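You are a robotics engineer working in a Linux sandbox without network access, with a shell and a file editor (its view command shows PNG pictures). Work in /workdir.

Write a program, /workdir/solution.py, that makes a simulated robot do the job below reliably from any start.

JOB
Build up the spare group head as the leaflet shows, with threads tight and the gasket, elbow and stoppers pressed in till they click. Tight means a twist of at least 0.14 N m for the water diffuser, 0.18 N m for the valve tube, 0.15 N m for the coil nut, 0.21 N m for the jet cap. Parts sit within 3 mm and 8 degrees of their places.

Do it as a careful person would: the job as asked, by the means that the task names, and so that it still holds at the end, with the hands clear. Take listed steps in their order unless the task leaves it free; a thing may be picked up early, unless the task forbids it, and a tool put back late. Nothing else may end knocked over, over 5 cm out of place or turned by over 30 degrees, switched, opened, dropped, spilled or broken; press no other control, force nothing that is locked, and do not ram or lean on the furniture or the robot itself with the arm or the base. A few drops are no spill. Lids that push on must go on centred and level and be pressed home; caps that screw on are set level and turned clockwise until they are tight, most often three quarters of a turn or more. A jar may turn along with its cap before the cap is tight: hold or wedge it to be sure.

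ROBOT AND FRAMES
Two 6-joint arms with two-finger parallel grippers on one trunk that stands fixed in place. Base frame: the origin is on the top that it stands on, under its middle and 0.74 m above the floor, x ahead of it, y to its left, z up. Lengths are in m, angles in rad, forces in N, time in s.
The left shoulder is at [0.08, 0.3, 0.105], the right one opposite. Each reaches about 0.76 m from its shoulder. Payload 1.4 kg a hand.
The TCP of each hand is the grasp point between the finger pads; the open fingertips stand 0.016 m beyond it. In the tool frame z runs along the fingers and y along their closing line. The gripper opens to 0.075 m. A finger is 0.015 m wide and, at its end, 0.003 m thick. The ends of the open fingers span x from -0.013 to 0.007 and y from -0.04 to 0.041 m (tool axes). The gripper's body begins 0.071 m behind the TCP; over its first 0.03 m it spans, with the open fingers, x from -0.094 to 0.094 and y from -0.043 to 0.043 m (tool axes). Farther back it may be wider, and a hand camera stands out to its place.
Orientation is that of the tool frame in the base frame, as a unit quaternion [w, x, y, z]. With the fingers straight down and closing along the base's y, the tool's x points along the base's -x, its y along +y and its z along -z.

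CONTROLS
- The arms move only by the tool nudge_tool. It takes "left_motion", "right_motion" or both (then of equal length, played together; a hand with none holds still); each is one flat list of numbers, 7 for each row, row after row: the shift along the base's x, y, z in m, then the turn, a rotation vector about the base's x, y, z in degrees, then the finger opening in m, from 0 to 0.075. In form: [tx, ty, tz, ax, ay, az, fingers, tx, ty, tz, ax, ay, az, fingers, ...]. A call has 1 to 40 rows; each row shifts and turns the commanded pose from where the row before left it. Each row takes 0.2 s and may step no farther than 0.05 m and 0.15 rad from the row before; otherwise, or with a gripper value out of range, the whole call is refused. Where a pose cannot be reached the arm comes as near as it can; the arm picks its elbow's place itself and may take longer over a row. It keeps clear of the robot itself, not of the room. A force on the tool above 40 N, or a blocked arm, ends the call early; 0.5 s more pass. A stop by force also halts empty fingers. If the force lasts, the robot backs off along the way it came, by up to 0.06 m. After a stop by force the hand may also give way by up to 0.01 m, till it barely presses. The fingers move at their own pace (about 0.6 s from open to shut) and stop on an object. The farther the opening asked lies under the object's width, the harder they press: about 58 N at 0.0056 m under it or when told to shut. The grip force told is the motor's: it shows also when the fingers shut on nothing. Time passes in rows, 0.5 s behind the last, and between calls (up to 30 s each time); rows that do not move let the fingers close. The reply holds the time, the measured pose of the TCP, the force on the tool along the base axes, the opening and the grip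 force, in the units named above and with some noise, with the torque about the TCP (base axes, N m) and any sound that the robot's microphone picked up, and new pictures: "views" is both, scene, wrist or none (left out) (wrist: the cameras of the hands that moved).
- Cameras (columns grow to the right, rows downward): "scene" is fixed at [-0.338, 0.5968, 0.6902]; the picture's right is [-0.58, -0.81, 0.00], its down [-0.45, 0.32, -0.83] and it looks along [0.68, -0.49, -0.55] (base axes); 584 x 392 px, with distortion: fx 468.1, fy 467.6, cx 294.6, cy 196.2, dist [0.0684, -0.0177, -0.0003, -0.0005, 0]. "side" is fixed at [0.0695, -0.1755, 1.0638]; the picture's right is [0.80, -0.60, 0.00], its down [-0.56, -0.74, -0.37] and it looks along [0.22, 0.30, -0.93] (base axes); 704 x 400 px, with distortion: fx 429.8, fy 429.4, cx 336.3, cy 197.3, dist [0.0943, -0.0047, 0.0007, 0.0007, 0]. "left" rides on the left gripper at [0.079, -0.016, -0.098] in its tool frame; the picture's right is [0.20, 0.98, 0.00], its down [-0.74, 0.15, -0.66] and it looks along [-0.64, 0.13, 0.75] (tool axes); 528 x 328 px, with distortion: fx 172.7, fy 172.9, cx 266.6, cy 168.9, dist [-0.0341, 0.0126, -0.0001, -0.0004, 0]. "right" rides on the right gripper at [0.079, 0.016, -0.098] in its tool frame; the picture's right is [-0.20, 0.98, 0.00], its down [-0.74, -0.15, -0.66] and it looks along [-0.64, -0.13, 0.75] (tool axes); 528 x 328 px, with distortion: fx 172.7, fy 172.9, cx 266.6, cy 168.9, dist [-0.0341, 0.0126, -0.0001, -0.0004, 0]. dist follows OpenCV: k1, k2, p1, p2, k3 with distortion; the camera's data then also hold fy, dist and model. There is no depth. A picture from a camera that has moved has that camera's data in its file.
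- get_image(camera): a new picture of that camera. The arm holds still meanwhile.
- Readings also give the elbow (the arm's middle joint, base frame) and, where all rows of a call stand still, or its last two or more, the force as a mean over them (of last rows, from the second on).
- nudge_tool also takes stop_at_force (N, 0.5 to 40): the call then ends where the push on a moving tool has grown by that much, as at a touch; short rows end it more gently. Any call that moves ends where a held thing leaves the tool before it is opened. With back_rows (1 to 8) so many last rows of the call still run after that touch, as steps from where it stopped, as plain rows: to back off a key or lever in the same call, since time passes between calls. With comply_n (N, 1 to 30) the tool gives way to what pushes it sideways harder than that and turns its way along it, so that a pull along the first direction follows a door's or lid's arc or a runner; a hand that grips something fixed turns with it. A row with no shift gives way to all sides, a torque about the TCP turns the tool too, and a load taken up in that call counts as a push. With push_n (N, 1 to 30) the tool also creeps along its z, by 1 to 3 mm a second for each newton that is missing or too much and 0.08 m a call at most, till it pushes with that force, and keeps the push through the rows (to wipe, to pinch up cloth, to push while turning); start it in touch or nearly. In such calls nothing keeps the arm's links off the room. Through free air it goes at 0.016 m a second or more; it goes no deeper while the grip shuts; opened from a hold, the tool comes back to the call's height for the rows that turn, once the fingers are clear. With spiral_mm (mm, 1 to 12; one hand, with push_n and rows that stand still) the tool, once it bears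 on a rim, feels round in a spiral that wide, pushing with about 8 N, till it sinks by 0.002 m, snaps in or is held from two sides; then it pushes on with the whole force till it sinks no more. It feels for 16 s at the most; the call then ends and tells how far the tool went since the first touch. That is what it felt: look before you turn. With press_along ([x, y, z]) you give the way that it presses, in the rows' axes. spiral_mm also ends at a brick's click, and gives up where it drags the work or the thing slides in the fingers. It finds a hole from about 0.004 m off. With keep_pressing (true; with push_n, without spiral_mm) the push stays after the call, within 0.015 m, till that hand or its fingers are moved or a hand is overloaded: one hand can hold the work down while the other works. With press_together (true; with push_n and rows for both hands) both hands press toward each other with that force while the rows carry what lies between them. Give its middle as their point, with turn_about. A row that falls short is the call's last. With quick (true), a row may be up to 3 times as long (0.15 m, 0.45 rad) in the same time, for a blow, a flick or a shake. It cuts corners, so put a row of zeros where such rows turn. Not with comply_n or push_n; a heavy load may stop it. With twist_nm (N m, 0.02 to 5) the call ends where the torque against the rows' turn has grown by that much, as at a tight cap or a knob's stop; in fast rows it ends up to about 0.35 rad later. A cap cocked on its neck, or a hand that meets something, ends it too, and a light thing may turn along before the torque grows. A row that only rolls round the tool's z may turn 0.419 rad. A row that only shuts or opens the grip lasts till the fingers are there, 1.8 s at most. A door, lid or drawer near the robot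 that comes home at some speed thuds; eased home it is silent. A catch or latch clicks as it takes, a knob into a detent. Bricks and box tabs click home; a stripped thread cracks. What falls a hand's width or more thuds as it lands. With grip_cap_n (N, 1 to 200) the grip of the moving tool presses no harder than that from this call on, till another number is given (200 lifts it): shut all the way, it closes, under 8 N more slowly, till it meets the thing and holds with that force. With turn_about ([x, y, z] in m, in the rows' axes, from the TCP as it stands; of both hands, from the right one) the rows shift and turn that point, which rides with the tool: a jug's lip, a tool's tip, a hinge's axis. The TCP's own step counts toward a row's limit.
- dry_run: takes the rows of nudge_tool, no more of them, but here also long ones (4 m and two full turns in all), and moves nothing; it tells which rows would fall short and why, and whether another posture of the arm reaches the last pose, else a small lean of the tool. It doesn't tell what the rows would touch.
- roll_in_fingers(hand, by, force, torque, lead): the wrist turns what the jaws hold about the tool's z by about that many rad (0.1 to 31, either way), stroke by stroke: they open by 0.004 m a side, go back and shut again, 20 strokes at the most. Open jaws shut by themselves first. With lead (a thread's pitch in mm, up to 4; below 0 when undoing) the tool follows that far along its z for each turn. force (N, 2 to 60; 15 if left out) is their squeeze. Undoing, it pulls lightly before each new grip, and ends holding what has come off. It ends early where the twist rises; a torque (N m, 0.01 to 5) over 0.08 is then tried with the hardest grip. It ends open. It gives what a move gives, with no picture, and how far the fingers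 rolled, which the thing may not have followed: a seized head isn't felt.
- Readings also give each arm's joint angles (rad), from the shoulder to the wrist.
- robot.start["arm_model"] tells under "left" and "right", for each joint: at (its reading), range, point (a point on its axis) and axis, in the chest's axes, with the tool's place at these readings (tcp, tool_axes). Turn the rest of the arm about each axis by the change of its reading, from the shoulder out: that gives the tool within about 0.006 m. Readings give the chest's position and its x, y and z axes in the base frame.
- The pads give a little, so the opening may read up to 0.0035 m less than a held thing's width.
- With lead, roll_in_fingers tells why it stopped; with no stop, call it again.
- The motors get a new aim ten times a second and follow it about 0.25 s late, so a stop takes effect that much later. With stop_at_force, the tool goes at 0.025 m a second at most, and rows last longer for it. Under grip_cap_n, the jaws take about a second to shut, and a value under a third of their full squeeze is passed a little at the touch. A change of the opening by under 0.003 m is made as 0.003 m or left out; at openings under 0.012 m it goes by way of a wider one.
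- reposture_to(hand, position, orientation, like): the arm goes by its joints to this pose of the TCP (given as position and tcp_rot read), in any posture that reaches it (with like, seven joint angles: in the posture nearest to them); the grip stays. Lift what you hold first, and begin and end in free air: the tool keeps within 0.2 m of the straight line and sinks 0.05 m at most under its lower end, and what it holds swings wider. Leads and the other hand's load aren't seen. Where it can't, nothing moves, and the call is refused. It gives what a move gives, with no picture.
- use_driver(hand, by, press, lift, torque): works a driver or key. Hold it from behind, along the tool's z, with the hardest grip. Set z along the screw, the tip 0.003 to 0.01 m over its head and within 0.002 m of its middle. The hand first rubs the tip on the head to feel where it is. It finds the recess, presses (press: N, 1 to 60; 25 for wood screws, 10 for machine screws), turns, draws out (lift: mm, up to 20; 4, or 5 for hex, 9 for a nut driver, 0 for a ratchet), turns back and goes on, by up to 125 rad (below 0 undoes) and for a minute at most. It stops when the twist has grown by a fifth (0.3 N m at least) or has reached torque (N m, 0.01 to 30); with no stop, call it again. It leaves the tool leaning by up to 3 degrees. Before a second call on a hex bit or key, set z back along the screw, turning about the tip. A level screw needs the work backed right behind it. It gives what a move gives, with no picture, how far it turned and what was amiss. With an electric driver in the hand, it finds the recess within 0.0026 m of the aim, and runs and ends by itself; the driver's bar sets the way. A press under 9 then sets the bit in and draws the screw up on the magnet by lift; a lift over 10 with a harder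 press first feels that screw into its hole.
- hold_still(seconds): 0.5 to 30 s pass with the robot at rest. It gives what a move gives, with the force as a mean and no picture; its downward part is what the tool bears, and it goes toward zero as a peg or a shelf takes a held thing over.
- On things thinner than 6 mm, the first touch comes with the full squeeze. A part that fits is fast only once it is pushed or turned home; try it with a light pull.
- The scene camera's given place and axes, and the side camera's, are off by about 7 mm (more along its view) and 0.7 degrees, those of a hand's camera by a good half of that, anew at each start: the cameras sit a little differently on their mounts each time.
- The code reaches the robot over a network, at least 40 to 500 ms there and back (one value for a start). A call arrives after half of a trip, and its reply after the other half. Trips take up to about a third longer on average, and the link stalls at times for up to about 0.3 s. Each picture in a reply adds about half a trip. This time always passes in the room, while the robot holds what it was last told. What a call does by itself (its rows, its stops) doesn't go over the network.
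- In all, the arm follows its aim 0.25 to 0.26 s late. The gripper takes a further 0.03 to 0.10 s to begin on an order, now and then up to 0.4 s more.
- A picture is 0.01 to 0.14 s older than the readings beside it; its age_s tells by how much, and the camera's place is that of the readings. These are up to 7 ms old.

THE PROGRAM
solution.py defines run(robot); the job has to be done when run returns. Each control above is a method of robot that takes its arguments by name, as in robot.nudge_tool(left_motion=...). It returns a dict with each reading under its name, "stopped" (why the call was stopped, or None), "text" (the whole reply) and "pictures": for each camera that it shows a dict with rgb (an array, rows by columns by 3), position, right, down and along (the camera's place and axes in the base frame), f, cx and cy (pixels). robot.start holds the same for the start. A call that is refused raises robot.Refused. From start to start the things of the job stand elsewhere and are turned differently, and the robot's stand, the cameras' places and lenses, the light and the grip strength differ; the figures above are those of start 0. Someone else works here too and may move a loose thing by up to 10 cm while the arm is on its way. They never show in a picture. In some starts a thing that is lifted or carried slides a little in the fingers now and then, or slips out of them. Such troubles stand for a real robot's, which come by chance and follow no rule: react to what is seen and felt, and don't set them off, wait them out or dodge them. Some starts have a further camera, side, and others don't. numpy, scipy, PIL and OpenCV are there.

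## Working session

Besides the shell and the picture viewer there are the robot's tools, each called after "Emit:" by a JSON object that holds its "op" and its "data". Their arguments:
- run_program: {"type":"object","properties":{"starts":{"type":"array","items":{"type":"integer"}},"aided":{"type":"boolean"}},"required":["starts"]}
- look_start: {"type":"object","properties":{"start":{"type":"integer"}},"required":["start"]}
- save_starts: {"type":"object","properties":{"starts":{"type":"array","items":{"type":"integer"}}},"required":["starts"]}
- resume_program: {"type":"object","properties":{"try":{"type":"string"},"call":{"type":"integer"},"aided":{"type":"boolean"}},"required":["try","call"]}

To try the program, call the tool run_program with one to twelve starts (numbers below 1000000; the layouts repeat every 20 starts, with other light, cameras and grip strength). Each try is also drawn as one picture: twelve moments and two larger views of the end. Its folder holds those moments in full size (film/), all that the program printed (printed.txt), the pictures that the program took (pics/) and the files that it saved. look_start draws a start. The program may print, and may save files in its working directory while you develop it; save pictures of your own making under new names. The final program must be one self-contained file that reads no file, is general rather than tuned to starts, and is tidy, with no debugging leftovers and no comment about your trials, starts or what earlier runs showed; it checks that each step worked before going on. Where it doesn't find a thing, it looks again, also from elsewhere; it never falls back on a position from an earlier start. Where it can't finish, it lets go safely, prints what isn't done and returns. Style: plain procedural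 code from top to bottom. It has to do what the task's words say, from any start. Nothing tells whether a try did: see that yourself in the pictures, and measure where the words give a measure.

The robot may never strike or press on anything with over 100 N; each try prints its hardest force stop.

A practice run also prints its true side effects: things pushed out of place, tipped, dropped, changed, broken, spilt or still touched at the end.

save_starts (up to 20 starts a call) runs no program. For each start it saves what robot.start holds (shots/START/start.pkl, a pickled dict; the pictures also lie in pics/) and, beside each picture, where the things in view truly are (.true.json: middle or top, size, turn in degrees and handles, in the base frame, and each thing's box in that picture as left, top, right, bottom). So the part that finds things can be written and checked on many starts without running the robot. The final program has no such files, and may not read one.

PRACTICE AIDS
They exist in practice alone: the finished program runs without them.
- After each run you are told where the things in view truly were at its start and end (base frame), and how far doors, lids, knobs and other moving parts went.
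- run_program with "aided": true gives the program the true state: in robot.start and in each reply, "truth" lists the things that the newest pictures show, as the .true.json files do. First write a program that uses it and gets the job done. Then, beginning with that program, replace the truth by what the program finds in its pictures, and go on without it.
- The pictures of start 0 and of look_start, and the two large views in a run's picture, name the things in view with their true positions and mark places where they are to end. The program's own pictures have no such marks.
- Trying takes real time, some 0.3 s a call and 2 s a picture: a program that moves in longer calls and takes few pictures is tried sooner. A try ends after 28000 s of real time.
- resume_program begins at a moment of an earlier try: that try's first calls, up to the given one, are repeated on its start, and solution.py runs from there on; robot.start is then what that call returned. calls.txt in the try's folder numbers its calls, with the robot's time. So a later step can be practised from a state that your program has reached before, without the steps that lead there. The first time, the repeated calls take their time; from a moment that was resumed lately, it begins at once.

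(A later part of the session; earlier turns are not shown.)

```bash
cd /workdir; cat dev/src/d_pictures.py dev/src/e_room.py
```

```text
# ---------------------------------------------------------------- pictures

def new_view(hand, reply):
    picture = reply["pictures"][hand.name]
    view = SimpleNamespace(
        hand=hand, pose=read_pose(hand), angles=read_angles(hand), width=opening(hand),
        focal=np.array([picture["f"], picture["fy"]]), centre=np.array([picture["cx"], picture["cy"]]),
        lens=np.array(picture["dist"]), image=(255 * (picture["rgb"] / 255) ** 0.7).astype("f4"), blockers=[])
    view.grain = grain_of(view.image)
    aim_view(view)
    return view


def place_view(view):
    view.mount = view.hand.camera @ twist(job.state[view.hand.mount])
    view.tool = true_pose(view.hand, view.pose, view.angles)
    view.camera = view.tool @ view.mount


def aim_view(view):
    """Places the picture's camera by the present calibration, and finds the gripper and the table in it."""
    place_view(view)
    mask = np.zeros(view.image.shape[:2], "u1")
    hulls = [np.add(hull, [0, view.width / 2, 0]) * [1, side, 1] for hull in FINGER_HULLS for side in (1, -1)]
    for hull in hulls + [GRIPPER_HULL]:
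        corners = pixels(view, moved(inv(view.mount), hull))
        cv2.fillConvexPoly(mask, cv2.convexHull(np.round(corners).astype("i4")), 1)
    mask[:2], mask[-2:], mask[:, :2], mask[:, -2:] = 1, 1, 1, 1
    view.free = cv2.dilate(mask, np.ones((3, 3), "u1")) == 0
    if view.hand.tint is not None:
        tint = chroma(cv2.GaussianBlur(view.image, (0, 0), 0.7)) - view.hand.tint
        view.table = (150 * np.clip(1.2 - norm(tint, axis=2) / 0.17, 0, 1)).astype("f4")


def look(hand, *goals, rest=2, **options):
    return new_view(hand, move(hand, *goals, rest=rest, views="wrist", **options))


def grain_of(image):
    """A map of the picture's edges: the direction doubled as a complex number, the size up to one."""
    smooth = cv2.GaussianBlur(image, (0, 0), 0.6)
    across, down = (cv2.Scharr(smooth, cv2.CV_32F, k, 1 - k, scale=1 / 32) for k in (1, 0))
    energy = (across ** 2 + down ** 2).sum(2)
    floor = 9 + 3 * np.median(energy)
    return ((across + 1j * down) ** 2).sum(2) / (cv2.dilate(energy, np.ones((3, 3))) + floor)


def pixels(view, points):
    """Where points, given in the camera's frame, show in the picture."""
    depth = np.maximum(points[..., 2], 1e-3)
    x, y = points[..., 0] / depth, points[..., 1] / depth
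    square = np.minimum(x * x + y * y, 6)
    k1, k2, p1, p2, k3 = view.lens
    gain = 1 + square * (k1 + square * (k2 + square * k3))
    bent = np.stack([x * gain + 2 * p1 * x * y + p2 * (square + 2 * x * x),
                     y * gain + p1 * (square + 2 * y * y) + 2 * p2 * x * y], -1)
    return np.clip(bent * view.focal + view.centre, -3000, 3000)


def project(view, points):
    return pixels(view, moved(inv(view.camera), points))


def sample(image, spots, how=cv2.INTER_LINEAR):
    flat = np.asarray(spots, "f4").reshape(-1, 2)
    rows = np.resize(flat, (len(flat) // 1024 + 1, 1024, 2))
    found = cv2.remap(image, rows, None, how, borderMode=cv2.BORDER_REPLICATE)
    return found.reshape(-1, *image.shape[2:])[:len(flat)].reshape(*spots.shape[:-1], *image.shape[2:])


def nearest(image, spots):
    index = np.clip(spots + 0.5, 0, np.array(image.shape[1::-1]) - 1).astype(int)
    return image[index[..., 1], index[..., 0]]


def outline(view, shape, pose, spacing=2):
    """The shape's edges that the camera can see, as points and directions in the shape's frame."""
    eye = (inv(pose) @ view.camera)[:3, 3]
    step = max(0.8, spacing * norm(eye) / view.focal[0])
    edges = np.vstack([piece for solid in shape for piece in solid_edges(solid, eye, step)])
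    edges = edges[~hidden(shape, eye, edges[:, :3])]
    return edges[visible(view, moved(pose, edges[:, :3]), shape)]


def visible(view, points, own=None):
    """Which of the points none of the picture's blockers hides, apart from their own shape."""
    flat = points.reshape(-1, 3)
    clear = np.ones(len(flat), bool)
    for shape, pose in view.blockers:
        if shape is not own:
            clear &= ~hidden(shape, (inv(pose) @ view.camera)[:3, 3], moved(inv(pose), flat), 1)
    return clear.reshape(points.shape[:-1])


def trace(view, edges, into_camera):
    """The edge points' pixels and their normals in the picture."""
    points = edges[:, :3] @ np.swapaxes(into_camera[..., :3, :3], -1, -2) + into_camera[..., None, :3, 3]
    spots = pixels(view, points)
    along = pixels(view, points + 0.2 * edges[:, 3:] @ np.swapaxes(into_camera[..., :3, :3], -1, -2)) - spots
    along /= norm(along, axis=-1, keepdims=True) + 1e-9
    return points, spots, along[..., ::-1] * [-1, 1]


def agreement(view, edges, into_camera, free):
    """For each pose, how well the picture's edges agree with these, summed, and how many are in view."""
    _, spots, normals = trace(view, edges, into_camera)
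    seen = nearest(free, spots)
    grain = sample(view.grain.view("f4").reshape(*free.shape, 2), spots)
    doubled = normals[..., 0] ** 2 - normals[..., 1] ** 2, 2 * normals[..., 0] * normals[..., 1]
    return (seen * (grain[..., 0] * doubled[0] + grain[..., 1] * doubled[1])).sum(-1), seen.sum(-1)


def silhouette(view, shape, pose):
    """Where the shape's first solid borders on the table, as the camera sees it: points on the table."""
    eye, solid = (inv(pose) @ view.camera)[:3, 3], shape[0]
    top = eye[:2] + (solid.corners - eye[:2]) * eye[2] / (eye[2] - solid.high)
    foot = solid.corners - np.sign(solid.corners) * (TAPER if shape is TRAY else 0)
    hull = cv2.convexHull(np.vstack([top, foot]).astype("f4"))[:, 0]
    step = 3 * norm(eye) / view.focal[0]
    edges = np.vstack([line([*a, 0], [*b, 0], step) for a, b in zip(np.roll(hull, 1, 0), hull) if norm(a - b) > 2])
    return edges[~hidden(shape[1:], eye, edges[:, :3], 2) & visible(view, moved(pose, edges[:, :3]))]


def edge_equations(view, image, edges, into_camera, reach, free):
    """Normal equations for a twist of the shape that lays its edges on the nearest ones in the image, and the
    number of edge points that found one. In an image of one channel only edges that rise outward count."""
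    points, spots, normals = trace(view, edges, into_camera)
    seen = nearest(free, spots)
    edges, points, spots, normals = edges[seen], points[seen], spots[seen], normals[seen]
    if len(edges) < 3:
        return np.zeros((6, 6)), np.zeros(6), 0, 0
    offsets = np.arange(-reach - 1, reach + 1.1, 0.5)
    across = spots[:, None] + normals[:, None] * offsets[:, None]
    profile = sum(sample(image, across + k * normals[:, None, ::-1] * [-1, 1], cv2.INTER_CUBIC)
                  for k in (-0.7, 0, 0.7)) / 3
    slope = profile[:, 2:] - profile[:, :-2]
    slope = norm(slope, axis=2) if image.ndim == 3 else np.maximum(slope, 0)
    before, here, after, offsets = slope[:, :-2], slope[:, 1:-1], slope[:, 2:], offsets[2:-2]
    merit = (here > before) * (here >= after) * np.minimum(here, 60) ** 0.5 * np.exp(-(offsets / reach) ** 2)
    best = np.arange(len(edges)), merit.argmax(1)
    bend = np.minimum(before[best] - 2 * here[best] + after[best], -1e-6)
    miss = offsets[best[1]] + np.clip(0.25 * (before[best] - after[best]) / bend, -0.5, 0.5)
    weight = (merit[best] > 0) * np.clip((here[best] - 3) / 20, 0, 1) / (1 + (4 * miss / reach) ** 2) / 0.7 ** 2
    pull = np.stack([((pixels(view, points + 0.1 * axis) - spots) * normals).sum(1) / 0.1
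                     for axis in into_camera[:3, :3].T], 1)
    slopes = np.c_[pull, np.cross(edges[:, :3], pull)]
    return slopes.T @ (slopes * weight[:, None]), slopes.T @ (weight * miss), weight.sum() * 0.7 ** 2, len(edges)


def by_edges(view, shape, pose, reach):
    return edge_equations(view, view.image, outline(view, shape, pose), inv(view.camera) @ pose, reach, view.free)


def by_colour(view, shape, pose, reach):
    return edge_equations(view, view.table, silhouette(view, shape, pose), inv(view.camera) @ pose, reach, view.free)


def fit(views, shape, guess, doubt, reaches=(3, 2, 2, 1.5, 1.5), start=None, method=by_edges):
    """Lays a shape on the pictures. Returns its pose, the covariance and how well the edges agree."""
    pose, belief = guess if start is None else start, inv(doubt)
    for reach in reaches:
        square, pull = belief.copy(), -belief @ untwist(inv(guess) @ pose)
        for view in views:
            more = method(view, shape, pose, reach)
            square, pull = square + more[0], pull + more[1]
        pose = pose @ twist(np.linalg.solve(square, pull))
    if method is by_edges:
        total, count = np.ravel(scores(views, shape, pose, [pose]))
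    else:
        total, count = more[2:]
    return SimpleNamespace(pose=pose, doubt=inv(square), total=total, count=count, match=total / (count + 10))


def scores(views, shape, typical, poses, spacing=2):
    """The agreement and the count of edge points for many poses that look much like the typical one."""
    total, count = np.zeros(len(poses)), np.zeros(len(poses))
    for view in views:
        edges = outline(view, shape, typical, spacing)
        for first in range(0, len(poses) * (len(edges) > 0), 500):
            more = agreement(view, edges, inv(view.camera) @ np.array(poses[first:first + 500]), view.free)
            total[first:first + 500] += more[0]
            count[first:first + 500] += more[1]
    return total, count


def seek(views, shape, guess, xs, ys, yaws=(0,), zs=(0,), spacing=2):
    """The best of a grid of poses around the guess."""
    poses = [guess @ at(*offset) for offset in grid(xs, ys, zs, yaws)]
    total, count = scores(views, shape, guess, poses, spacing)
    return poses[np.argmax(total / np.sqrt(count + 10))]


def span(half, step):
    return step * np.arange(-round(half / step), round(half / step) + 1)


# ---------------------------------------------------------------- calibration

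BODIES = {"head": slice(32, 35), "left tray": slice(35, 38), "right tray": slice(38, 41)}
JITTER = spread(0.6, 0.6, 0.6, 0.27, 0.27, 0.22)


def start_calibration():
    arm = np.r_[np.radians([1, 1, 1, 1.5, 1.5, 2]), 1.5, 1.5, 2.5, 3, 2.7, 2.7, 4.5, np.radians([0.3] * 3)]
    job.state, job.doubt = np.zeros(41), np.diag(np.r_[arm, arm, np.ones(9)] ** 2)
    drift = arm * np.r_[[0.03] * 10, np.zeros(6)]
    job.drift = np.diag(np.r_[drift, drift, [0.1, 0.1, 0.0005] * 3] ** 2)


def body_pose(body):
    x, y, yaw = job.state[BODIES[body]]
    return at(x, y, 0, np.degrees(yaw))


def put_body(body, pose, sigma, angle):
    """Sets a body's place afresh, with this doubt in mm and degrees."""
    rows = BODIES[body]
    job.state[rows] = *pose[:2, 3], np.radians(yaw_of(pose))
    job.doubt[rows], job.doubt[:, rows] = 0, 0
    job.doubt[rows, rows] = np.diag([sigma, sigma, np.radians(angle)]) ** 2


def learn(slopes, prior, change, posterior):
    """Takes a fitted twist, whose prior was that of the state plus noise, into the state."""
    gain = job.doubt @ slopes.T @ inv(prior)
    job.state = job.state + gain @ change
    job.doubt = job.doubt - gain @ (prior - posterior) @ gain.T


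def finger_edges(hand, width):
    pieces = []
    for side in (1, -1):
        for start, end in FINGER_EDGES[:2 if side == -hand.side and width < 70 else 3]:
            edges = line(np.add(start, [0, width / 2, 0]), np.add(end, [0, width / 2, 0]), 2.5)
            pieces.append(edges * [1, side, 1, 1, side, 1])
    return np.vstack(pieces)


def calibrate_mount(hand, views):
    """Finds where the camera sits on the gripper, from the outline of the fingers."""
    everywhere = np.ones_like(views[0].free)
    mounts = np.array([hand.camera @ at(*offset) for offset in grid(span(9, 1), span(9, 1), span(14, 2))])
    merit = sum(agreement(view, finger_edges(hand, view.width)[::3], inv(mounts), everywhere)[0] for view in views)
    mount, belief = mounts[merit.argmax()], inv(spread(2.7, 2.7, 4.5, 0.3, 0.3, 0.3))
    for reach in (3, 2, 2, 1.5, 1.5, 1.5):
        square, pull, across = belief.copy(), -belief @ untwist(inv(hand.camera) @ mount), -carry_twist(mount)
        for view in views:
            more = edge_equations(view, view.image, finger_edges(hand, view.width), inv(mount), reach, everywhere)
            square += across.T @ more[0] @ across * 2 / len(views)
            pull += across.T @ more[1] * 2 / len(views)
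        mount = mount @ twist(np.linalg.solve(square, pull))
    job.state[hand.mount] = untwist(inv(hand.camera) @ mount)
    job.doubt[hand.mount, hand.mount] = inv(square) + spread(0.2, 0.2, 0.3, 0.02, 0.02, 0.02)


def body_doubt(view, body):
    """How the body's pose, as it appears in the picture, depends on the state, and its covariance besides."""
    hand, into = view.hand, inv(body_pose(body))
    slopes = np.zeros((6, len(job.state)))
    joints = chain(hand, view.angles + job.state[hand.errors][:6])[1]
    slopes[:, hand.errors] = -carry_twist(into) @ np.c_[joints, np.eye(6, 3), np.r_[view.tool[:3, 2], 0, 0, 0]]
    slopes[:, hand.mount] = -carry_twist(into @ view.camera)
    slopes[:2, BODIES[body]], slopes[5, BODIES[body]] = into[:2, :3] * [1, 1, 0], [0, 0, 1]
    noise = carry_twist(into @ view.tool)
    return slopes, noise @ JITTER @ noise.T


def observe(view, body):
    """Fits a body in one picture and learns from it. Returns the shift from where things near it are believed to be
    to where this camera sees them, or None if the body is not there."""
    job.doubt = job.doubt + job.drift
    place_view(view)
    slopes, noise = body_doubt(view, body)
    prior = slopes @ job.doubt @ slopes.T + 2 * noise
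    found = fit([view], body_shape(body), body_pose(body), prior, (8, 5, 3, 2), method=by_colour)
    if body == "head":
        shifted = seek([view], built(), body_pose(body), span(8, 2), span(8, 2), span(1, 1), span(4, 2), 4)
        fits = [fit([view], built(), body_pose(body), prior, start=start) for start in (body_pose(body), found.pose, shifted)]
        found = max(fits, key=lambda one: one.total)
    change = untwist(inv(body_pose(body)) @ found.pose)
    OBSERVED(view, body, found, change, change @ inv(prior) @ change)  #dev
    if found.match < 0.2 or change @ inv(prior) @ change > 100:
        return None
    seen = inv(view.camera) @ found.pose
    learn(slopes, prior, change, found.doubt)
    place_view(view)
    return view.camera @ seen @ inv(body_pose(body))

# ---------------------------------------------------------------- the room
# Obstacles are kept as a map of heights. job.ground holds the furniture; the head, the trays and the parts are
# drawn on it, and the map is widened by three margins: for the fingertips, the fingers and the rest of the hand.

CELL, CORNER, CELLS = 2, np.array([-200, -800]), (800, 420)
MARGINS = np.array([2, 5, 11])


def cells(points):
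    return (np.asarray(points)[..., :2] - CORNER) / CELL


def rim_points(solid):
    corners = circle(solid.middle, solid.radius, 0, 5)[:, :2] if solid.corners is None else solid.corners
    return out_of_solid(solid, np.array([[*corner, z] for corner in corners for z in (solid.low, solid.high)]))


def built():
    """The head's shape with the parts that are on it."""
    return HEAD + job.added


def loose(*without):
    """The shapes and poses of the parts that lie about."""
    return [(SHAPES[part.name], part.pose) for part in job.parts
            if part.pose is not None and not any(part is other for other in without)]


def rims():
    return [(RIM, body_pose(body)) for body in ("left tray", "right tray")]


def partner(hand):
    return job.hands[hand is job.hands[0]]


def map_room(hand, *without, least=0):
    """Draws the map afresh for this hand, without these parts."""
    heights = np.zeros(CELLS, "f4")
    for body in ("left tray", "right tray"):
        rim = np.round(cells(moved(body_pose(body), rim_points(TRAY[0])[::2]) * 0.98 + body_pose(body)[:3, 3] * 0.02))
        cv2.fillConvexPoly(heights, rim.astype("i4"), FLOOR)
        cv2.polylines(heights, [rim.astype("i4")], True, TRAY[0].high, 2)
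    things = [(built(), body_pose("head")), (ROBOT, at()), (PARKED, at(*parking(partner(hand))[:2, 3]))]
    solids = [moved(pose, rim_points(solid)) for shape, pose in things + loose(*without) for solid in shape]
    for points in sorted(solids, key=lambda points: points[:, 2].max()):
        cv2.fillConvexPoly(heights, cv2.convexHull(np.round(cells(points)).astype("i4")), points[:, 2].max())
    heights = np.maximum(np.maximum(heights, least), job.ground)
    job.heights = np.array([cv2.dilate(heights, round_kernel(2 * margin)) + margin - 2 for margin in MARGINS])


def round_kernel(size):
    return cv2.getStructuringElement(cv2.MORPH_ELLIPSE, (int(size) // CELL | 1,) * 2)


def hand_points(hand, width):
    """Points all over the hand, in the tool's frame, each with the number of its margin."""
    points = []
    for z in (15, 11, 8, 2, -4, -12, -20, -30, -40, -50, -62):
        front, back = np.interp(z, [-66, -36, 7, 15], [-92, -47, -7.5, -2]), np.interp(z, [10, 15], [7.5, 2])
        thick = np.interp(z, [-62, -16, 16], [27, 7.6, 3.3])
        points += [[x, side * (width / 2 + y), z, z < -4] for side in (1, -1)
                   for x in np.linspace(front, back, 3 - int(front) // 20)
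                   for y in (0, np.interp(x, [front, max(front + 1, -8)], [3 + max(0, -z - 40), thick]))]
    body = grid(np.linspace(-94, 10, 6), np.linspace(-1, 1, 5) * max(43, width / 2 + 28), [-68, -104], [2])
    camera = grid([60, 80, 100], np.array([-23, 0, 23]) - 16 * hand.side, [-88, -128], [2])
    return np.vstack([points, body, camera])


def clearance(hand, poses, width, least_margin=0, load=None):
    """How well the hand, the wrist and the load keep clear of the map and of the arm itself in each of these poses."""
    points = hand_points(hand, width)
    if load is not None:
        points = np.vstack([points, np.c_[load, np.zeros(len(load))]])
    angles, wrist = arm_shape(hand, poses)
    places = np.hstack([points[:, :3] @ np.swapaxes(poses[:, :3, :3], 1, 2) + poses[:, None, :3, 3], wrist])
    margin = np.r_[np.maximum(points[:, 3], least_margin), [2] * len(WRIST_HULL)].astype(int)
    index = np.clip(cells(places) + 0.5, 0, np.array(CELLS[::-1]) - 1).astype(int)
    return np.minimum((places[..., 2] - job.heights[margin, index[..., 1], index[..., 0]]).min(1), own_room(hand, poses, angles))


def load_points(hand):
    if hand.held is not None:
        return moved(hand.held.grip, np.vstack([rim_points(solid) for solid in SHAPES[hand.held.name]]))


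def polar(hand, radius, swing, z, lean):
    return posture([*hand.base + radius * rotation([0, 0, np.radians(swing)])[:2, 0], z], swing, lean)


def waypoints(hand, ends):
    """Poses to stop at on a way: above its ends, there also drawn in and turned straight, and all round the arm's base."""
    stops = [polar(hand, radius, hand.side * swing, z, lean) for swing in range(-80, 61, 20)
             for radius, z, lean in ((200, 130, 0), (280, 120, 10), (360, 110, 15), (440, 110, 20), (520, 110, 30),
                                     (240, 190, 20), (320, 180, 25), (400, 180, 25), (480, 170, 30))]
    for end, (inward, rise) in itertools.product(ends, [(0, 12), (0, 25), (0, 50), (0, 80), (0, 120),
                                                        (40, 10), (40, 40), (90, 25), (90, 70)]):
        radial = bearing(end[:2, 3] - hand.base)
        place = end[:3, 3] + moved(at(yaw=radial), [-inward, 0, rise])
        stops += [frame(end[:3, :3], place), posture(place, yaw_of(end)), posture(place, radial, 15)]
    return np.array(stops)


def route(hand, goal, width, margin):
    """The shortest way to the goal that keeps clear of everything, as a list of stops; None if there is none."""
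    ends, load = np.array([where(hand), goal]), load_points(hand)
    room, stops = clearance(hand, ends, width, margin, load), waypoints(hand, ends)
    stops = np.vstack([ends, stops[(reach_margin(hand, stops) > 2) & (clearance(hand, stops, width, margin, load) > 0)]])

    @functools.cache
    def passable(first, second):
        poses, least = np.array(glide(hand, stops[first], stops[second], 8)), 0
        for end in {first, second} & {0, 1}:
            least = np.minimum(least, (room[end] - 3) * (norm(poses[:, :2, 3] - ends[end, :2, 3], axis=1) < 6))
        return (clearance(hand, poses, width, margin, load) >= least).all()

    places = np.c_[stops[:, :3, 3], 60 * stops[:, :2, 0]]
    apart = norm(places[:, None] - places, axis=2) + 30
    for _ in range(3000):
        following, way = dijkstra(apart, False, 1, return_predecessors=True)[1], [0]
        while following[way[-1]] >= 0:
            way.append(following[way[-1]])
        blocked = next((leg for leg in zip(way, way[1:]) if not passable(*leg)), None)
        if blocked is None:
            return list(stops[way[1:]]) or None
        apart[blocked] = apart[blocked[::-1]] = 0
    return None


def parking(hand):
    return polar(hand, 240, 45 * hand.side, 170, 10)


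def parked(hand):
    return norm(where(hand)[:3, 3] - parking(hand)[:3, 3]) < 30


def way_to(hand, goal, width):
    """The stops of a clear way to the goal, high above everything if that can be; None if there is no way."""
    for least, margin in ((32, 2), (0, 1)):
        map_room(hand, hand.held, least=least)
        stops = route(hand, goal, width, margin)
        if stops:
            return stops
    return None


def travel(hand, goal, width=None, alone=False, **options):
    """Takes the hand to the goal by a clear way, after parking the other one."""
    if not alone:
        park(partner(hand))
    poses, stops = [where(hand)], way_to(hand, goal, max(width or 0, opening(hand)))
    if stops is None:
        raise Trouble("there is no clear way for the %s arm" % hand.name)
    for stop in stops:
        poses += glide(hand, poses[-1], stop, 28) + [stop]
    note_sag(hand)
    reply = move(hand, *poses[1:-1], pace=48, roll=20, width=width, **options)
    if (np.abs(offset(hand)) > MOST_SAG).any():
        hand.aim, hand.sag = read_pose(hand), np.zeros(6)
    return reply


def park(hand):
    if not parked(hand):
        travel(hand, parking(hand), alone=True)


def strain(hand, poses, width, rise):
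    """How awkward each tool pose is, with the way down to it from this height; inf where it is impossible."""
    cost = np.zeros(len(poses))
    for height in np.linspace(0, rise, 2 + int(rise / 20)):
        lifted = at(z=height) @ poses
        margin, room = reach_margin(hand, lifted), clearance(hand, lifted, width)
        spare = clearance(hand, at(z=8) @ lifted, width + 6, 1)
        cost = np.maximum(cost, np.where((margin > 1.5) & (room > 0), 0, np.inf)
                          + np.maximum(7 - margin, 0) + np.clip(5 - spare, 0, 20) / 3)
    cost += 4 * (clearance(hand, at(x=25) @ poses, width) < -150)
    for pose in hand.balked:
        cost += 20 * (norm((poses - pose)[:, :3] * [100, 100, 100, 1], axis=(1, 2)) < 70)
    angles = np.degrees(arm_shape(hand, poses)[0])
    lean = np.degrees(np.arccos(np.clip(-poses[:, 2, 2], -1, 1)))
    return cost + np.abs(angles[:, 4]) / 15 + (angles[:, 5] / 60) ** 2 + lean / 16 + (lean / 14) ** 2
```

```bash
cd /workdir; sed -n 1,300p dev/src/g_handling.py
```

```text
# ---------------------------------------------------------------- planning a carry

TOPPLE = 112


def lies(part):
    return abs(part.pose[2, 2]) < 0.7


def upturned(part):
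    return part.pose[2, 2] <= -0.7


def is_thin(part):
    return height_of(part.name) < 4


def leans_for(part):
    """The angles between the fingers and the part's axis that are worth trying."""
    if upturned(part):
        return [side * lean for side in (1, -1) for lean in (140, 146, 152)]
    if lies(part):
        return [side * lean for side in (1, -1) for lean in (45, 50, 55, 60, 65, 70, 80, 90, 100)]
    return [0, 5, 10, 15, 20, 25, 30, 35, 40, -10, -20]


def grips(part, lean, lift):
    """The tool's poses, in the part's frame, in which it may hold the part."""
    how, headings = part.how, np.arange(0, 360, 10)
    if lies(part):
        headings = bearing(part.pose[2, :2]) + np.array([0, 180])
    elif how.turn == 180:
        headings = np.add.outer([90, 270], span(30, 15)).ravel()
    elif how.turn:
        headings = np.arange(0, 360, how.turn) + 90
    return np.array([posture([0, 0, how.hold], heading, lean) @ at(0, aside, how.depth - TIP - lift)
                     for heading in headings for aside in {how.aside, -how.aside}])


def pick_strain(hand, part, poses):
    return strain(hand, poses, min(75, part.how.width + 9), 30)


def place_strain(hand, part, poses, rise):
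    return strain(hand, at(z=4) @ poses, part.how.width + 5, rise)


def pick_costs(hand, part):
    """For each lean of the tool, the grips with which the hand can take the part, and their costs."""
    choices = []
    for lean in leans_for(part):
        for lift in (0, 1.5, 3, 4.5):
            holds = grips(part, lean, lift)
            cost = pick_strain(hand, part, part.pose @ holds) + 2 * lift
            if part.how.keyed:
                cost += np.abs([wrap(yaw_of(hold) - 90, part.how.turn) for hold in holds]) / 4
            usable = np.flatnonzero(np.isfinite(cost)) if part.how.keyed else np.argsort(cost)[:1]
            choices += [(cost[index], holds[index]) for index in usable if np.isfinite(cost[index])]
            if np.isfinite(cost.min()):
                break
    return sorted(choices, key=lambda choice: choice[0])


def tipped_under(name, tilt, hold):
    """A part's pose on a level top, tipped by this angle and spun so that the grip is above it."""
    return resting(name, tilt) @ at(yaw=-bearing(hold[:2, 2]))


def plan_carry(part, targets, rise, onward=0):
    """The least awkward way to take the part to one of the targets, coming down on it from this height.
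    An upturned part is tipped only so far that it falls on its side there."""
    best = SimpleNamespace(cost=np.inf)
    for hand in job.hands:
        map_room(hand, part)
        for pick, hold in pick_costs(hand, part):
            if pick < best.cost:
                ends = targets @ inv(on_its_side(part.name)) @ tipped_under(part.name, TOPPLE, hold) if upturned(part) else targets
                cost = pick + place_strain(hand, part, ends @ hold, rise) + onward
                if cost.min() < best.cost:
                    best = SimpleNamespace(cost=cost.min(), hand=hand, hold=hold, target=ends[cost.argmin()])
    return best


def seats(part):
    """The poses in which the fingers may leave the part on the head."""
    how = part.how
    return np.array([body_pose("head") @ how.seat @ at(z=how.drop, yaw=yaw) for yaw in range(0, 1 if how.keyed else 360, 10)])


def approach_of(how):
    """From how high above the place where it is let go a part is brought down on the head."""
    return how.entry - how.seat[2, 3] - how.drop + 3


def resting_places(part, level):
    """Poses on the bare table, well clear of everything, for a part that rests at the origin in the level pose."""
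    map_room(job.hands[0], part)
    places = grid(np.arange(150, 420, 25), np.arange(-300, 301, 25), [0])
    room = cv2.distanceTransform(((job.heights[0] == 0) & job.bare).astype("u1"), cv2.DIST_L2, 3) * CELL
    places = places[nearest(room, cells(places)) > girth_of(part.name) + 18]
    return np.array([at(*place, yaw) @ level for place in places for yaw in range(0, 360, 20)]).reshape(-1, 4, 4)


def plan_relay(part):
    """A carry to a place on the table from which the part can then be fitted."""
    middle = middle_of(part)
    level = on_its_side(part.name) if upturned(part) else at(-middle[0], -middle[1], -support(middle)) @ part.pose
    later, poses = SimpleNamespace(how=part.how, pose=level), resting_places(part, level)
    onward = np.full(len(poses), np.inf)
    for hand, lean in itertools.product(job.hands if len(poses) else [], leans_for(later)):
        map_room(hand, part)
        for hold in grips(later, lean, 3 if is_thin(part) else 1.5)[:None if lies(later) or part.how.keyed else 1]:
            fitting = place_strain(hand, part, seats(part) @ hold, approach_of(part.how) + 8).min()
            if fitting < np.inf:
                onward = np.minimum(onward, fitting + pick_strain(hand, part, poses @ hold))
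    plan = plan_carry(part, poses[onward < np.inf], 30, onward[onward < np.inf]) if np.isfinite(onward).any() else None
    if plan is None or plan.cost == np.inf:
        part.pose = None
        raise Trouble("neither arm can bring the %s to the head" % part.name)
    return plan


# ---------------------------------------------------------------- picking up and putting down

def refit(view, part, guess):
    """Fits a resting part in a close picture; it may have shifted and turned."""
    view.blockers = loose(part) + rims()
    found = polish([view], part.name, guess, 4)
    if found.match < 0.35:
        farther = polish([view], part.name, guess, 10)
        found = farther if farther.match > found.match + 0.15 else found
    found.turn = np.degrees(untwist(found.pose @ inv(guess))[5])
    found.pose = at(*found.pose[:3, 3], found.turn) @ frame(guess[:3, :3], 0)
    return found


def sight_part(view, part):
    """Fits a resting part at the height at which the same picture shows the tray or the head."""
    body = max(BODIES, key=lambda body: in_sight(view, body))
    view.blockers = loose(part)
    shift = observe(view, body) if in_sight(view, body) > 0.1 else None
    place = part.pose[:3, 3]
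    return refit(view, part, part.pose if shift is None else at(*moved(shift, place) - place) @ part.pose)


def vote_yaw(view, part, pose):
    """Adds this picture's say on how a keyed part is turned to that of the earlier ones. Returns the correction."""
    yaws, shifts = span(12, 1), [at(*shift) for shift in grid(span(1, 0.5), span(1, 0.5))]
    for index, yaw in enumerate(yaws):
        turned = pose @ at(yaw=yaw)
        total, count = scores([view], SHAPES[part.name], turned, turned @ shifts, 1)
        part.votes[index] += (total - count / 10).max()
    best = yaws[part.votes.argmax()]
    part.votes = np.roll(part.votes, -best)
    return at(yaw=best)


def tips_over_foot(part, tool, width):
    """How far the fingertips are above the part's lowest point."""
    tips = [[x, side * width / 2, z] for x, z in ((0, TIP), (7, 10), (-7, 7.4)) for side in (1, -1)]
    return moved(tool, tips)[:, 2].min() - min(moved(part.pose, rim_points(solid))[:, 2].min() for solid in SHAPES[part.name])


def feel_top(hand, part, hold):
    """Stands the open fingertips on the top beside a low part, which tells its true height, and centres them on it."""
    for again in range(3):
        if again:
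            settle(hand, raised(part.pose @ hold, 5), 0.7, 3)
        lower(hand, raised(part.pose @ hold, -12), 4, 7.5)
        view = look(hand)
        part.pose = raised(part.pose, tips_over_foot(part, view.tool, view.width))
        found = refit(view, part, part.pose)
        DEBUG(view, part, found, "feel")  #dev
        part.pose = found.pose if found.match > 0.2 else part.pose
        if norm((part.pose @ hold - view.tool)[:2, 3]) < 1.5 + again / 2:
            break


def holds_part(hand, part):
    return part.how.width - 5 < opening(hand) < part.how.width * 1.16 + 2


def pick_up(hand, part, hold):
    """Takes the part. Returns False without touching it if it lies otherwise than the grip was planned for."""
    how = part.how
    travel(hand, raised(part.pose @ hold, 32), min(75, how.width + 12))
    note_sag(hand)
    view = look(hand, raised(part.pose @ hold, 32), pace=8)
    found = sight_part(view, part)
    DEBUG(view, part, found, "pick")  #dev
    trusted, part.seen_closely = part.seen_closely, False
    if found.match < 0.2 and not trusted:
        part.pose = None
        raise Trouble("the %s is not where it was" % part.name)
    shifted = norm(found.pose[:3, 3] - part.pose[:3, 3])
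    part.pose = found.pose if found.match > 0.1 else part.pose
    if found.match > 0.2 and (abs(found.turn) > 15 or shifted > 9):
        return False
    if how.keyed:
        part.votes = np.zeros(25)
        part.pose = part.pose @ vote_yaw(view, part, part.pose)
    goal = raised(part.pose @ hold, -part.deeper)
    settle(hand, raised(goal, 12), 0.7, 3)
    on_peg = is_thin(part) and part.pose[2, 3] > support(middle_of(part)) + 6
    if tips_over_foot(part, goal, how.width) < 4 and not on_peg and (is_thin(part) or tilt_of(part.pose) > 45):
        feel_top(hand, part, hold)
    else:
        move(hand, goal, pace=5)
        settle(hand, goal, 0.7, 3)
    view = look(hand, width=0, rest=8, grip_cap_n=how.squeeze)
    note("  gripped", job.robot.n, round(opening(hand), 1), job.reply[hand.name + "_grasp_force"], (where(hand)[:3, 3] - goal[:3, 3]).round(1))  #dev
    if not holds_part(hand, part):
        part.deeper = min(part.deeper + 1.5, 3) * on_peg
        part.pose = part.pose if part.deeper else None
        raise Trouble("the fingers missed the %s" % part.name)
    guess = view.tool @ at(0, (inv(hold) - inv(view.tool) @ part.pose)[1, 3], 0) @ inv(view.tool) @ part.pose
    if how.keyed:
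        guess = guess @ vote_yaw(view, part, guess)
    held = carry_twist(inv(guess) @ frame(view.tool[:3, :3], guess[:3, 3]))
    found = fit([view], SHAPES[part.name], guess, held @ spread(0.8, 0.2, 0.3, 0.2, 0.5, (4 if how.turn == 60 else 0.5)) @ held.T)
    DEBUG(view, part, found, "low")  #dev
    hand.held, part.grip, part.pose, part.handled = part, inv(view.tool) @ found.pose, None, True
    part.askew = False
    view = new_view(hand, withdraw(hand, 32, rest=2, views="wrist"))
    if found.match < 0.2:
        part.grip = inv(view.tool) @ best_shift(view, part, view.tool @ part.grip, span(5, 0.5))
    see_load(hand, view)
    return True


def best_shift(view, part, pose, aheads, slides=()):
    """The pose of a gripped part, shifted along the pads or down them if the picture clearly shows it there."""
    ahead = at(yaw=yaw_of(view.tool))[:3, 0]
    shifts = [way * ahead for way in np.r_[0, aheads]] + [[0, 0, -slide] for slide in slides]
    total, count = scores([view], SHAPES[part.name], pose, [at(*shift) @ pose for shift in shifts])
    merits = total / (count + 10)
    DEBUG(view, part, SimpleNamespace(pose=pose, match=merits[0], count=count[0]), "%s %s:%.2f" % ("held" if len(slides) else "shut", np.round([np.dot(shifts[merits.argmax()], ahead), shifts[merits.argmax()][2]], 1), merits.max()))  #dev
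    return at(*shifts[merits.argmax()]) @ pose if merits.max() > max(0.25, merits[0] + 0.1) else pose


def see_load(hand, view):
    """Checks that the part is still in the fingers, and follows it if it sits otherwise in them than believed."""
    part = hand.held
    if not holds_part(hand, part):
        raise Trouble("the %s has slipped out" % part.name)
    pose = best_shift(view, part, view.tool @ part.grip, np.arange(-1.5, 3.6, 0.5), np.arange(2, 12, 0.5))
    part.grip = inv(view.tool) @ (pose @ vote_yaw(view, part, pose) if part.how.keyed else pose)


def see_tilt(hand, view):
    """Checks that a ring has not tipped in the fingers."""
    part = hand.held
    middle, tilts = at(*moved(part.grip, [0, 0, part.how.hold])), span(63, 9)
    holds = [middle @ twist([0, 0, 0, 0, np.radians(tilt), 0]) @ inv(middle) @ part.grip for tilt in tilts]
    view.blockers = [([solid for solid in built() if solid.radius < 11], body_pose("head"))]
    merits = [fit([view], SHAPES[part.name], view.tool @ hold, spread(1, 1, 1, 1, 1, 0.01)).match for hold in holds]
    note("  tilts", np.round(merits, 2), true_local(part.name))  #dev
    if abs(tilts[np.argmax(merits)]) > 25 and max(merits) > merits[len(tilts) // 2] + 0.1:
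        part.grip, part.askew = holds[np.argmax(merits)], True
        raise Trouble("the %s has tipped in the fingers" % part.name)


def release(hand, by=8):
    """Takes the strain off and opens the fingers."""
    part = hand.held
    relax(hand)
    part.pose, hand.held = where(hand) @ part.grip, None
    part.last = middle_of(part)
    play(hand, [], min(75, opening(hand) + by), rest=3)
    note("  open", job.robot.n, true_local(part.name))  #dev


def put_down(hand, pose):
    part = hand.held
    see_load(hand, new_view(hand, travel(hand, raised(pose, 32) @ inv(part.grip), rest=2, views="wrist")))
    settle(hand, raised(pose, 12) @ inv(part.grip), 1, 3)
    lower(hand, raised(pose, -5) @ inv(part.grip))
    release(hand, 20)
    part.pose = at(*part.pose[:2, 3] - pose[:2, 3]) @ pose if tilt_of(pose) < 30 else None
    withdraw(hand, 35)


def set_aside(hand):
    """Puts the held part down on the table, upright if the arm can manage that."""
    part, hold = hand.held, inv(hand.held.grip)
    for tilt in (0, 90, TOPPLE, 180):
        poses = resting_places(part, tipped_under(part.name, tilt, hold))
        map_room(hand, part)
        cost = place_strain(hand, part, poses @ hold, 30) + norm(poses[:, :3, 3] - where(hand)[:3, 3], axis=1) / 50
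        if np.isfinite(cost).any():
            return put_down(hand, poses[cost.argmin()])
    raise Trouble("there is no place to put the %s down" % part.name)


# ---------------------------------------------------------------- fitting

WIGGLES = [5.5, 7.5, 9, 10.5, 12, 13.5, 15]
```

```bash
cd /workdir; sed -n 300,540p dev/src/g_handling.py; cat dev/src/h_job.py
```

```text
def line_up(hand, seat):
    """Brings the held part over its seat, which is given in the head's frame. Returns the tool's goal on the seat."""
    part, rise = hand.held, approach_of(hand.held.how)
    goal = body_pose("head") @ seat @ inv(part.grip)
    travel(hand, in_reach(hand, raised(goal, rise + 14)))
    for height in (rise + 14, rise + 1):
        note_sag(hand)
        view = look(hand, in_reach(hand, raised(goal, height)), pace=8)
        see_load(hand, view)
        view.blockers = [(SHAPES[part.name], view.tool @ part.grip)] + loose()
        goal = sight_head(view) @ seat @ inv(part.grip)
    settle(hand, raised(goal, rise), 0.5)
    note("  over", job.robot.n, true_local(part.name))  #dev
    return goal


def push(hand, goal, most, lowest=-7):
    """Bears down until something clicks, the force is this great or the tool this low. Tells whether it clicked."""
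    clicks = job.clicks
    for _ in range(25):
        sink(hand, goal, 5)
        note("  push", job.robot.n, (where(hand)[:3, 3] - goal[:3, 3]).round(1), force(hand), true_local(job.current.name))  #dev
        if job.clicks > clicks or force(hand)[2] > most or height_over(hand, goal) < lowest:
            break
    return job.clicks > clicks


def work_down(hand, goal):
    """Lowers the held part lightly, circling ever wider wherever it is held up. Returns the goal beneath it."""
    part, spot, heights = hand.held, goal, [np.inf]
    how, stage, most_lag = part.how, *((2.5, 4) if is_thin(part) else (4, 5))
    entry = approach_of(how) - 3
    ease_down(hand, raised(goal, entry + 3))
    while len(heights) <= len(WIGGLES):
        lower(hand, raised(spot, 0 if how.press else -3), stage, most_lag)
        height, beneath = height_over(hand, goal), at(*(where(hand) - goal)[:2, 3]) @ goal
        note("  held up", job.robot.n, (where(hand)[:3, 3] - goal[:3, 3]).round(1), "lag %.1f" % lag(hand)[2], true_local(part.name))  #dev
        if not holds_part(hand, part):
            raise Trouble("the %s has slipped out" % part.name)
        jiggled = len(heights) > 2 and norm((beneath - goal)[:2, 3]) < 5.5
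        caught = how.snug and len(heights) > 1 and height < min(heights[1], entry + 0.5) - 1.2
        if caught or height < how.slack + part.deeper + how.jiggle * jiggled:
            return beneath
        spot = beneath if len(heights) > 1 and height < min(heights[-1] - 1, entry + 1) else spot
        heights = [height] if height < heights[0] - 3 else heights + [height]
        wiggle(hand, WIGGLES[min(len(heights), len(WIGGLES)) - 1])
    raise Trouble("the %s does not go on" % part.name)


def insert(hand, seat):
    """Brings the held part on its seat, pushes it home if it is a tight fit, and lets it go."""
    part, clicks = hand.held, job.clicks
    goal = work_down(hand, line_up(hand, seat))
    if part.how.snug:
        push(hand, goal, 24, 1)
    elif part.how.press == 0 and job.clicks == clicks and not push(hand, goal, 33) and height_over(hand, goal) > 2.5:
        raise Trouble("the %s does not go in" % part.name)
    if is_thin(part):
        see_tilt(hand, look(hand))
    part.placed, part.clicked, part.turned = True, job.clicks > clicks, 0
    release(hand)


def on_seat(views, part):
    """How well the pictures show the part on its seat, and at which height above it they show it best."""
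    shape, seat = SHAPES[part.name], body_pose("head") @ part.how.seat
    seat = seat @ at(yaw=yaw_of(inv(seat) @ part.pose))
    rises, shifts, merits = np.arange(-2, part.how.entry - part.how.seat[2, 3] + 3), grid([-1, 0, 1], [-1, 0, 1]), []
    for view in views:
        view.blockers = [(built(), body_pose("head"))]
    for rise in rises:
        total, count = scores(views, shape, raised(seat, rise), [at(*shift, rise) @ seat for shift in shifts])
        merits.append((total / (count + 10) - 0.03 * norm(shifts, axis=1)).max())
    note("  hue", hue(views, part.name, seat[None]))  #dev
    best, seated = np.argmax(merits), np.max(np.array(merits)[rises < part.how.drop + 4])
    [DEBUG(view, part, SimpleNamespace(pose=raised(seat, rises[best]), match=merits[best], count=0), "insp %d" % rises[best]) for view in views[-2:]]  #dev
    note("  inspect", np.round(merits[:14], 2), true_local(part.name))  #dev
    return SimpleNamespace(seated=seated, match=merits[best], pose=raised(seat, rises[best]),
                           colour=hue(views, part.name, seat[None])[0])


def inspect(part, views):
    """Checks that a part that was let go sits on its seat, with more pictures if these leave a doubt."""
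    place = moved(body_pose("head") @ part.how.seat, [0, 0, height_of(part.name) / 2])
    for view in views:
        view.blockers = [(SHAPES[part.name], body_pose("head") @ part.how.seat)] + loose(part)
        view.camera = inv(sight_head(view) @ inv(body_pose("head"))) @ view.camera
    found = on_seat(views, part)
    if found.seated > 0.2 and found.match < found.seated + 0.1:
        return
    more = look_around([place], (-60, 60))
    for view in more:
        view.camera = inv(sight_head(view) @ inv(body_pose("head"))) @ view.camera
    found = on_seat(views + more, part)
    elsewhere = candidates(views + more, part, place, 130) if found.match < 0.2 else []
    note("  elsewhere", [(one.pose[:3, 3].round(), round(one.merit, 2)) for one in elsewhere[:2]])  #dev
    if elsewhere and elsewhere[0].merit > (SURE if found.colour > 0.35 else LIKELY):
        part.placed, part.pose, part.last = False, None, elsewhere[0].pose[:3, 3]
        raise Trouble("the %s has fallen off" % part.name)
    if found.match > max(0.25, found.seated + 0.1):
        part.placed, part.pose = False, found.pose
        raise Trouble("the %s sits too high" % part.name)


def sweep(hand, part, width):
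    """How far the hand can turn a part on the head clockwise in one stroke, and the pose to begin in."""
    best, how = SimpleNamespace(worth=0, stroke=0), part.how
    map_room(hand, part)
    for lean in (0, 10, 20, 30):
        poses = np.array([at(*part.pose[:3, 3]) @ posture([0, 0, how.hold], -heading, lean) @ at(z=how.depth - TIP)
                          for heading in range(0, 360, 5)])
        roll = np.degrees(solve_arm(hand, poses)[:, 5])
        free = np.isfinite(strain(hand, at(z=3) @ poses, width, 0)) & (np.abs(roll) < 110)
        for first in np.flatnonzero(free):
            stroke = 5 * (np.roll(free, -first).argmin() - 1)
            if stroke - 2 * lean > best.worth:
                best = SimpleNamespace(worth=stroke - 2 * lean, stroke=stroke, start=poses[first])
        if best.stroke >= 60:
            break
    return best


def room_to_turn(hand, part, width):
    plan = sweep(hand, part, width)
    if plan.stroke < 15:
        raise Trouble("there is no room to turn the %s" % part.name)
    return plan


def turning(hand, place, angles, lead=0):
    """The commands that turn the tool clockwise about an upright axis, sinking by the lead for each degree."""
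    read_true = read_pose(hand) @ inv(where(hand))
    pivot = moved(read_true, place) - offset(hand)[:3]
    return [at(*pivot - [0, 0, lead * angle]) @ frame(rotation(-np.radians(angle) * read_true[:3, 2]), 0) @ at(*-pivot) @ hand.aim
            for angle in angles]


def tighten(hand, place, aim):
    """Turns on in small steps as long as the part resists, up to this torque. Returns the most that it withstood."""
    felt = [0]
    for count in range(14):
        felt.append(play(hand, turning(hand, place, [2]), rest=1)[hand.name + "_wrist_torque"][2])
        if sum(felt[-3:]) / 3 > aim or count > 4 and max(felt[-2:]) < 0.17:
            break
    note("  tighten", np.round(felt, 2), true_local(job.current.name), true_local("solenoid coil") + true_local("valve tube") if job.current.name == "coil nut" else "")  #dev
    return np.convolve(felt, np.ones(3) / 3).max()


def stroke(hand, part, angle):
    """Grips the part and turns it by this angle, slowly near the thread's end. Tells whether it has come tight."""
    how, heading = part.how, yaw_of(where(hand))
    play(hand, [], 0, rest=5, grip_cap_n=200)
    if not holds_part(hand, part):
        part.misses += 1
        raise Trouble("the fingers missed the %s" % part.name)
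    fast = np.clip(how.thread - 130 - part.turned, 0, angle) // 20 * 20
    poses = turning(hand, part.pose[:3, 3], [*np.arange(20, fast + 1, 20), *np.arange(fast + 4, angle + 1, 4)],
                    how.drop / how.thread)
    reply = play(hand, [raised(pose, -1.5 * (part.turned < 300)) for pose in poses], twist_nm=0.17)
    note("  stroke", job.robot.n, hand.name, round(part.turned), angle, (where(hand)[:3, 3] - part.pose[:3, 3]).round(1), round(opening(hand), 1), job.reply[hand.name + "_wrist_torque"], true_local(part.name), true_local("solenoid coil") if part.name == "coil nut" else "")  #dev
    tight = reply["stopped"] and tighten(hand, part.pose[:3, 3], how.torque + how.spare) > how.torque + min(how.spare, 0.13)
    part.turned += max(20, (heading - yaw_of(where(hand)) + 60) % 360 - 60)
    if reply["stopped"]:
        relax(hand)
    play(hand, [], how.width + 12, rest=2)
    return tight


def hover(part, rise, width):
    """Brings the open hand that has most room to turn over a part on the head. Returns it, and the seat as it sees it."""
    seat = body_pose("head") @ part.how.seat
    part.pose = raised(seat, rise)
    hand = max(job.hands, key=lambda hand: sweep(hand, part, width).worth - norm(where(hand)[:3, 3] - seat[:3, 3]) / 10)
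    above = max(25, part.how.entry - part.how.seat[2, 3] - rise + 8)
    goal = in_reach(hand, raised(room_to_turn(hand, part, width).start, above))
    view = new_view(hand, travel(hand, goal, width, rest=2, views="wrist"))
    view.blockers = [(SHAPES[part.name], part.pose)] + loose(part)
    seat = sight_head(view) @ part.how.seat
    part.pose = raised(seat, rise)
    settle(hand, in_reach(hand, raised(room_to_turn(hand, part, width).start, 12)), 1, 2)
    return hand, seat


def centre(part):
    """Shuts the fingers on a ring and its seat, which is just as wide, from two sides, so that it drops over the boss."""
    width = part.how.width + 16
    hand, seat = hover(part, 0, width)
    plan, pivot = room_to_turn(hand, part, width), at(*seat[:3, 3])
    for angle in (0, 90) if plan.stroke >= 90 else (0, plan.stroke) * 2:
        goal = pivot @ at(yaw=-angle) @ inv(pivot) @ plan.start
        move(hand, raised(goal, 1), pace=30, roll=15)
        settle(hand, goal, 1, 3)
        play(hand, [], 0, rest=6, grip_cap_n=25)
        note("  centre", job.robot.n, angle, round(opening(hand), 1), true_local(part.name))  #dev
        play(hand, [], width, rest=3)
    note("  centred", true_local(part.name))  #dev
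    return hand


def screw(part):
    """Turns a part that sits on its thread clockwise, stroke by stroke, until it is tight. Returns the hand."""
    how, width, lead = part.how, part.how.width + 12, part.how.drop / part.how.thread
    last, stalls = max(how.thread, part.turned) + 600, 0
    hand, seat = hover(part, max(0, how.drop - lead * part.turned), width)
    while part.turned < last:
        part.pose = raised(seat, max(0, how.drop - lead * part.turned))
        plan = room_to_turn(hand, part, width)
        move(hand, raised(plan.start, 1), pace=44, roll=22)
        settle(hand, plan.start, 1, 3)
        stalls = stalls + 1 if stroke(hand, part, plan.stroke) else 0
        if stalls > (0 if part.turned > how.thread - 100 else 2):
            note("  tight after", round(part.turned))  #dev
            return hand
    raise Trouble("the %s did not come tight" % part.name)


def press(part):
    """Pushes a part that lies on its seat home with the fingertips, from up to three sides. Returns the hand."""
    how, choices, tried = part.how, [], []
    top = how.seat @ at(z=height_of(part.name))
    for hand, lean in itertools.product(job.hands, (0, 10, 20, 30)):
        map_room(hand, part)
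        poses = np.array([top @ posture([0, 0, 0], heading, lean) @ at(z=-TIP) for heading in range(0, 360, 10)])
        cost = strain(hand, at(z=12) @ body_pose("head") @ poses, how.press, 20) + 2 * parked(hand) + lean / 3
        choices += [(one, hand, pose) for one, pose in zip(cost, poses) if one < np.inf]
    for _, hand, pose in sorted(choices, key=lambda choice: choice[0]):
        if all(abs(wrap(yaw_of(pose) - heading, 180)) > 50 for heading in tried):
            tried.append(yaw_of(pose))
            view = new_view(hand, travel(hand, raised(body_pose("head") @ pose, 30), max(how.press, 40), rest=2, views="wrist"))
            view.blockers = [(SHAPES[part.name], part.pose)] + loose(part)
            goal = sight_head(view) @ pose
            play(hand, [], how.press, rest=3)
            settle(hand, raised(goal, 14))
            part.clicked = push(hand, goal, 22 if how.snug else 33)
            home = part.clicked or how.snug and height_over(hand, goal) < 2.5
            withdraw(hand, 15)
            if home:
                return hand
    raise Trouble("the %s did not go home" % part.name)


# ---------------------------------------------------------------- the job

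def fetch(part):
    """Finds the part and takes it with a hand that can fit it, by way of the table if need be."""
    for _ in range(6):
        if part.pose is None:
            look_for(part)
        part.last = middle_of(part)
        plan = None if upturned(part) else plan_carry(part, seats(part), approach_of(part.how) + 8)
        direct = plan is not None and plan.cost < 45
        if not direct:
            plan = plan_relay(part)
        note(" plan", job.robot.n, plan.hand.name, "cost %.1f lean %.0f" % (plan.cost, 180 - tilt_of(plan.hold)), "direct" if direct else plan.target[:3, 3])  #dev
        if pick_up(plan.hand, part, plan.hold):
            if direct:
                return plan.hand, inv(body_pose("head")) @ plan.target
            put_down(plan.hand, plan.target)
    raise Trouble("the %s could not be fetched" % part.name)


def add_to_head(part):
    """Makes a fitted part a piece of the head's shape."""
    how = part.how
    for solid in SHAPES[part.name]:
        points = moved(how.seat, rim_points(solid))
        low, high = points.min(0), points.max(0)
        if how.keyed:
            job.added.append(box(low[0], high[0], low[1], high[1], low[2], high[2], "", solid.hole))
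        else:
            edges = solid.edges.replace("b", "") if solid.corners is None else ""
            job.added.append(disc(solid.radius, low[2], high[2], edges, solid.hole, *how.seat[:2, 3]))
    job.parts = [other for other in job.parts if other is not part]


def back_off(hand, part):
    """Stops pushing, opens the fingers unless they hold the part, and lifts the hand."""
    for _ in range(3):
        try:
            move(hand, where(hand), pace=6, rest=4)
            if hand.held is not None and opening(hand) < part.how.width - 5:
                part.last, hand.held = where(hand)[:3, 3], None
            if hand.held is None:
                play(hand, [], min(75, max(opening(hand), part.how.width) + 8), rest=3)
            return withdraw(hand, 25)
        except (Trouble, job.robot.Refused):
            continue


def back_off_both(part):
    for hand in job.hands:
        if not parked(hand) or hand.held is not None:
            back_off(hand, part)


def recover(part):
    """Gets the hands clear after a step that went wrong, and notes whether the part has been lost."""
    back_off_both(part)
    if part.misses > 1:
        part.misses, part.placed, part.pose = 0, False, None
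    if job.head_lost:
        job.head_lost = False
        find_again("head")


def fit_part(part):
    """One step of the leaflet. After a mishap it goes on from wherever the part then is."""
    how, hand, seat, refused = part.how, None, None, 0
    for attempt in range(8):
        try:
            if attempt:
                recover(part)
            if hand is not None and hand.held is not None and (seat is None or refused > 1 or part.askew):
                set_aside(hand)
            if part.placed and attempt and not part.clicked:
                inspect(part, [])
            if not part.placed:
                if hand is None or hand.held is None:
                    hand, seat, refused = None, None, 0
                    hand, seat = fetch(part)
                refused += 1
                insert(hand, seat)
            if how.collar:
                hand = centre(part)
            if how.press is not None and not part.clicked:
                hand = press(part)
            if how.torque:
                screw(part)
            elif not part.clicked:
                inspect(part, [new_view(hand, withdraw(hand, 30, rest=2, views="wrist"))])
            return add_to_head(part)
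        except (Trouble, job.robot.Refused) as trouble:
            note("TROUBLE", job.robot.n, trouble, true_local(part.name))  #dev
            hand = next((one for one in job.hands if one.held is not None), hand)
            reason = trouble
    back_off_both(part)
    raise Trouble(reason)


def start_job(robot):
    job.robot, job.reply, job.clicks, job.added, job.head_lost = robot, dict(robot.start), 0, [], False
    start_calibration()
    job.hands = [new_hand("left", 0), new_hand("right", 1)]
    job.parts = [SimpleNamespace(name=how.name, how=how, pose=None, last=MIDDLE, seen_closely=False, handled=False,
                                 deeper=0, askew=False, placed=False, turned=0, misses=0, clicked=False, votes=None)
                 for how in LEAFLET]


def finish():
    """Puts down what a hand still holds and takes both hands away from the work."""
    for hand in job.hands:
        if hand.held is not None:
            set_aside(hand)
    for hand in job.hands:
        park(hand)


def run(robot):
    start_job(robot)
    try:
        survey()
        for part in list(job.parts):
            STEP(part)  #dev
            fit_part(part)
            DONE(part)  #dev
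        print("The group head is built up.")
    except (Trouble, robot.Refused) as trouble:
        print("Stopped because %s. Not fitted: %s." % (trouble, ", ".join(part.name for part in job.parts)))
    try:
        finish()
    except (Trouble, robot.Refused) as trouble:
        print("The hands could not be put away: %s." % trouble)
```

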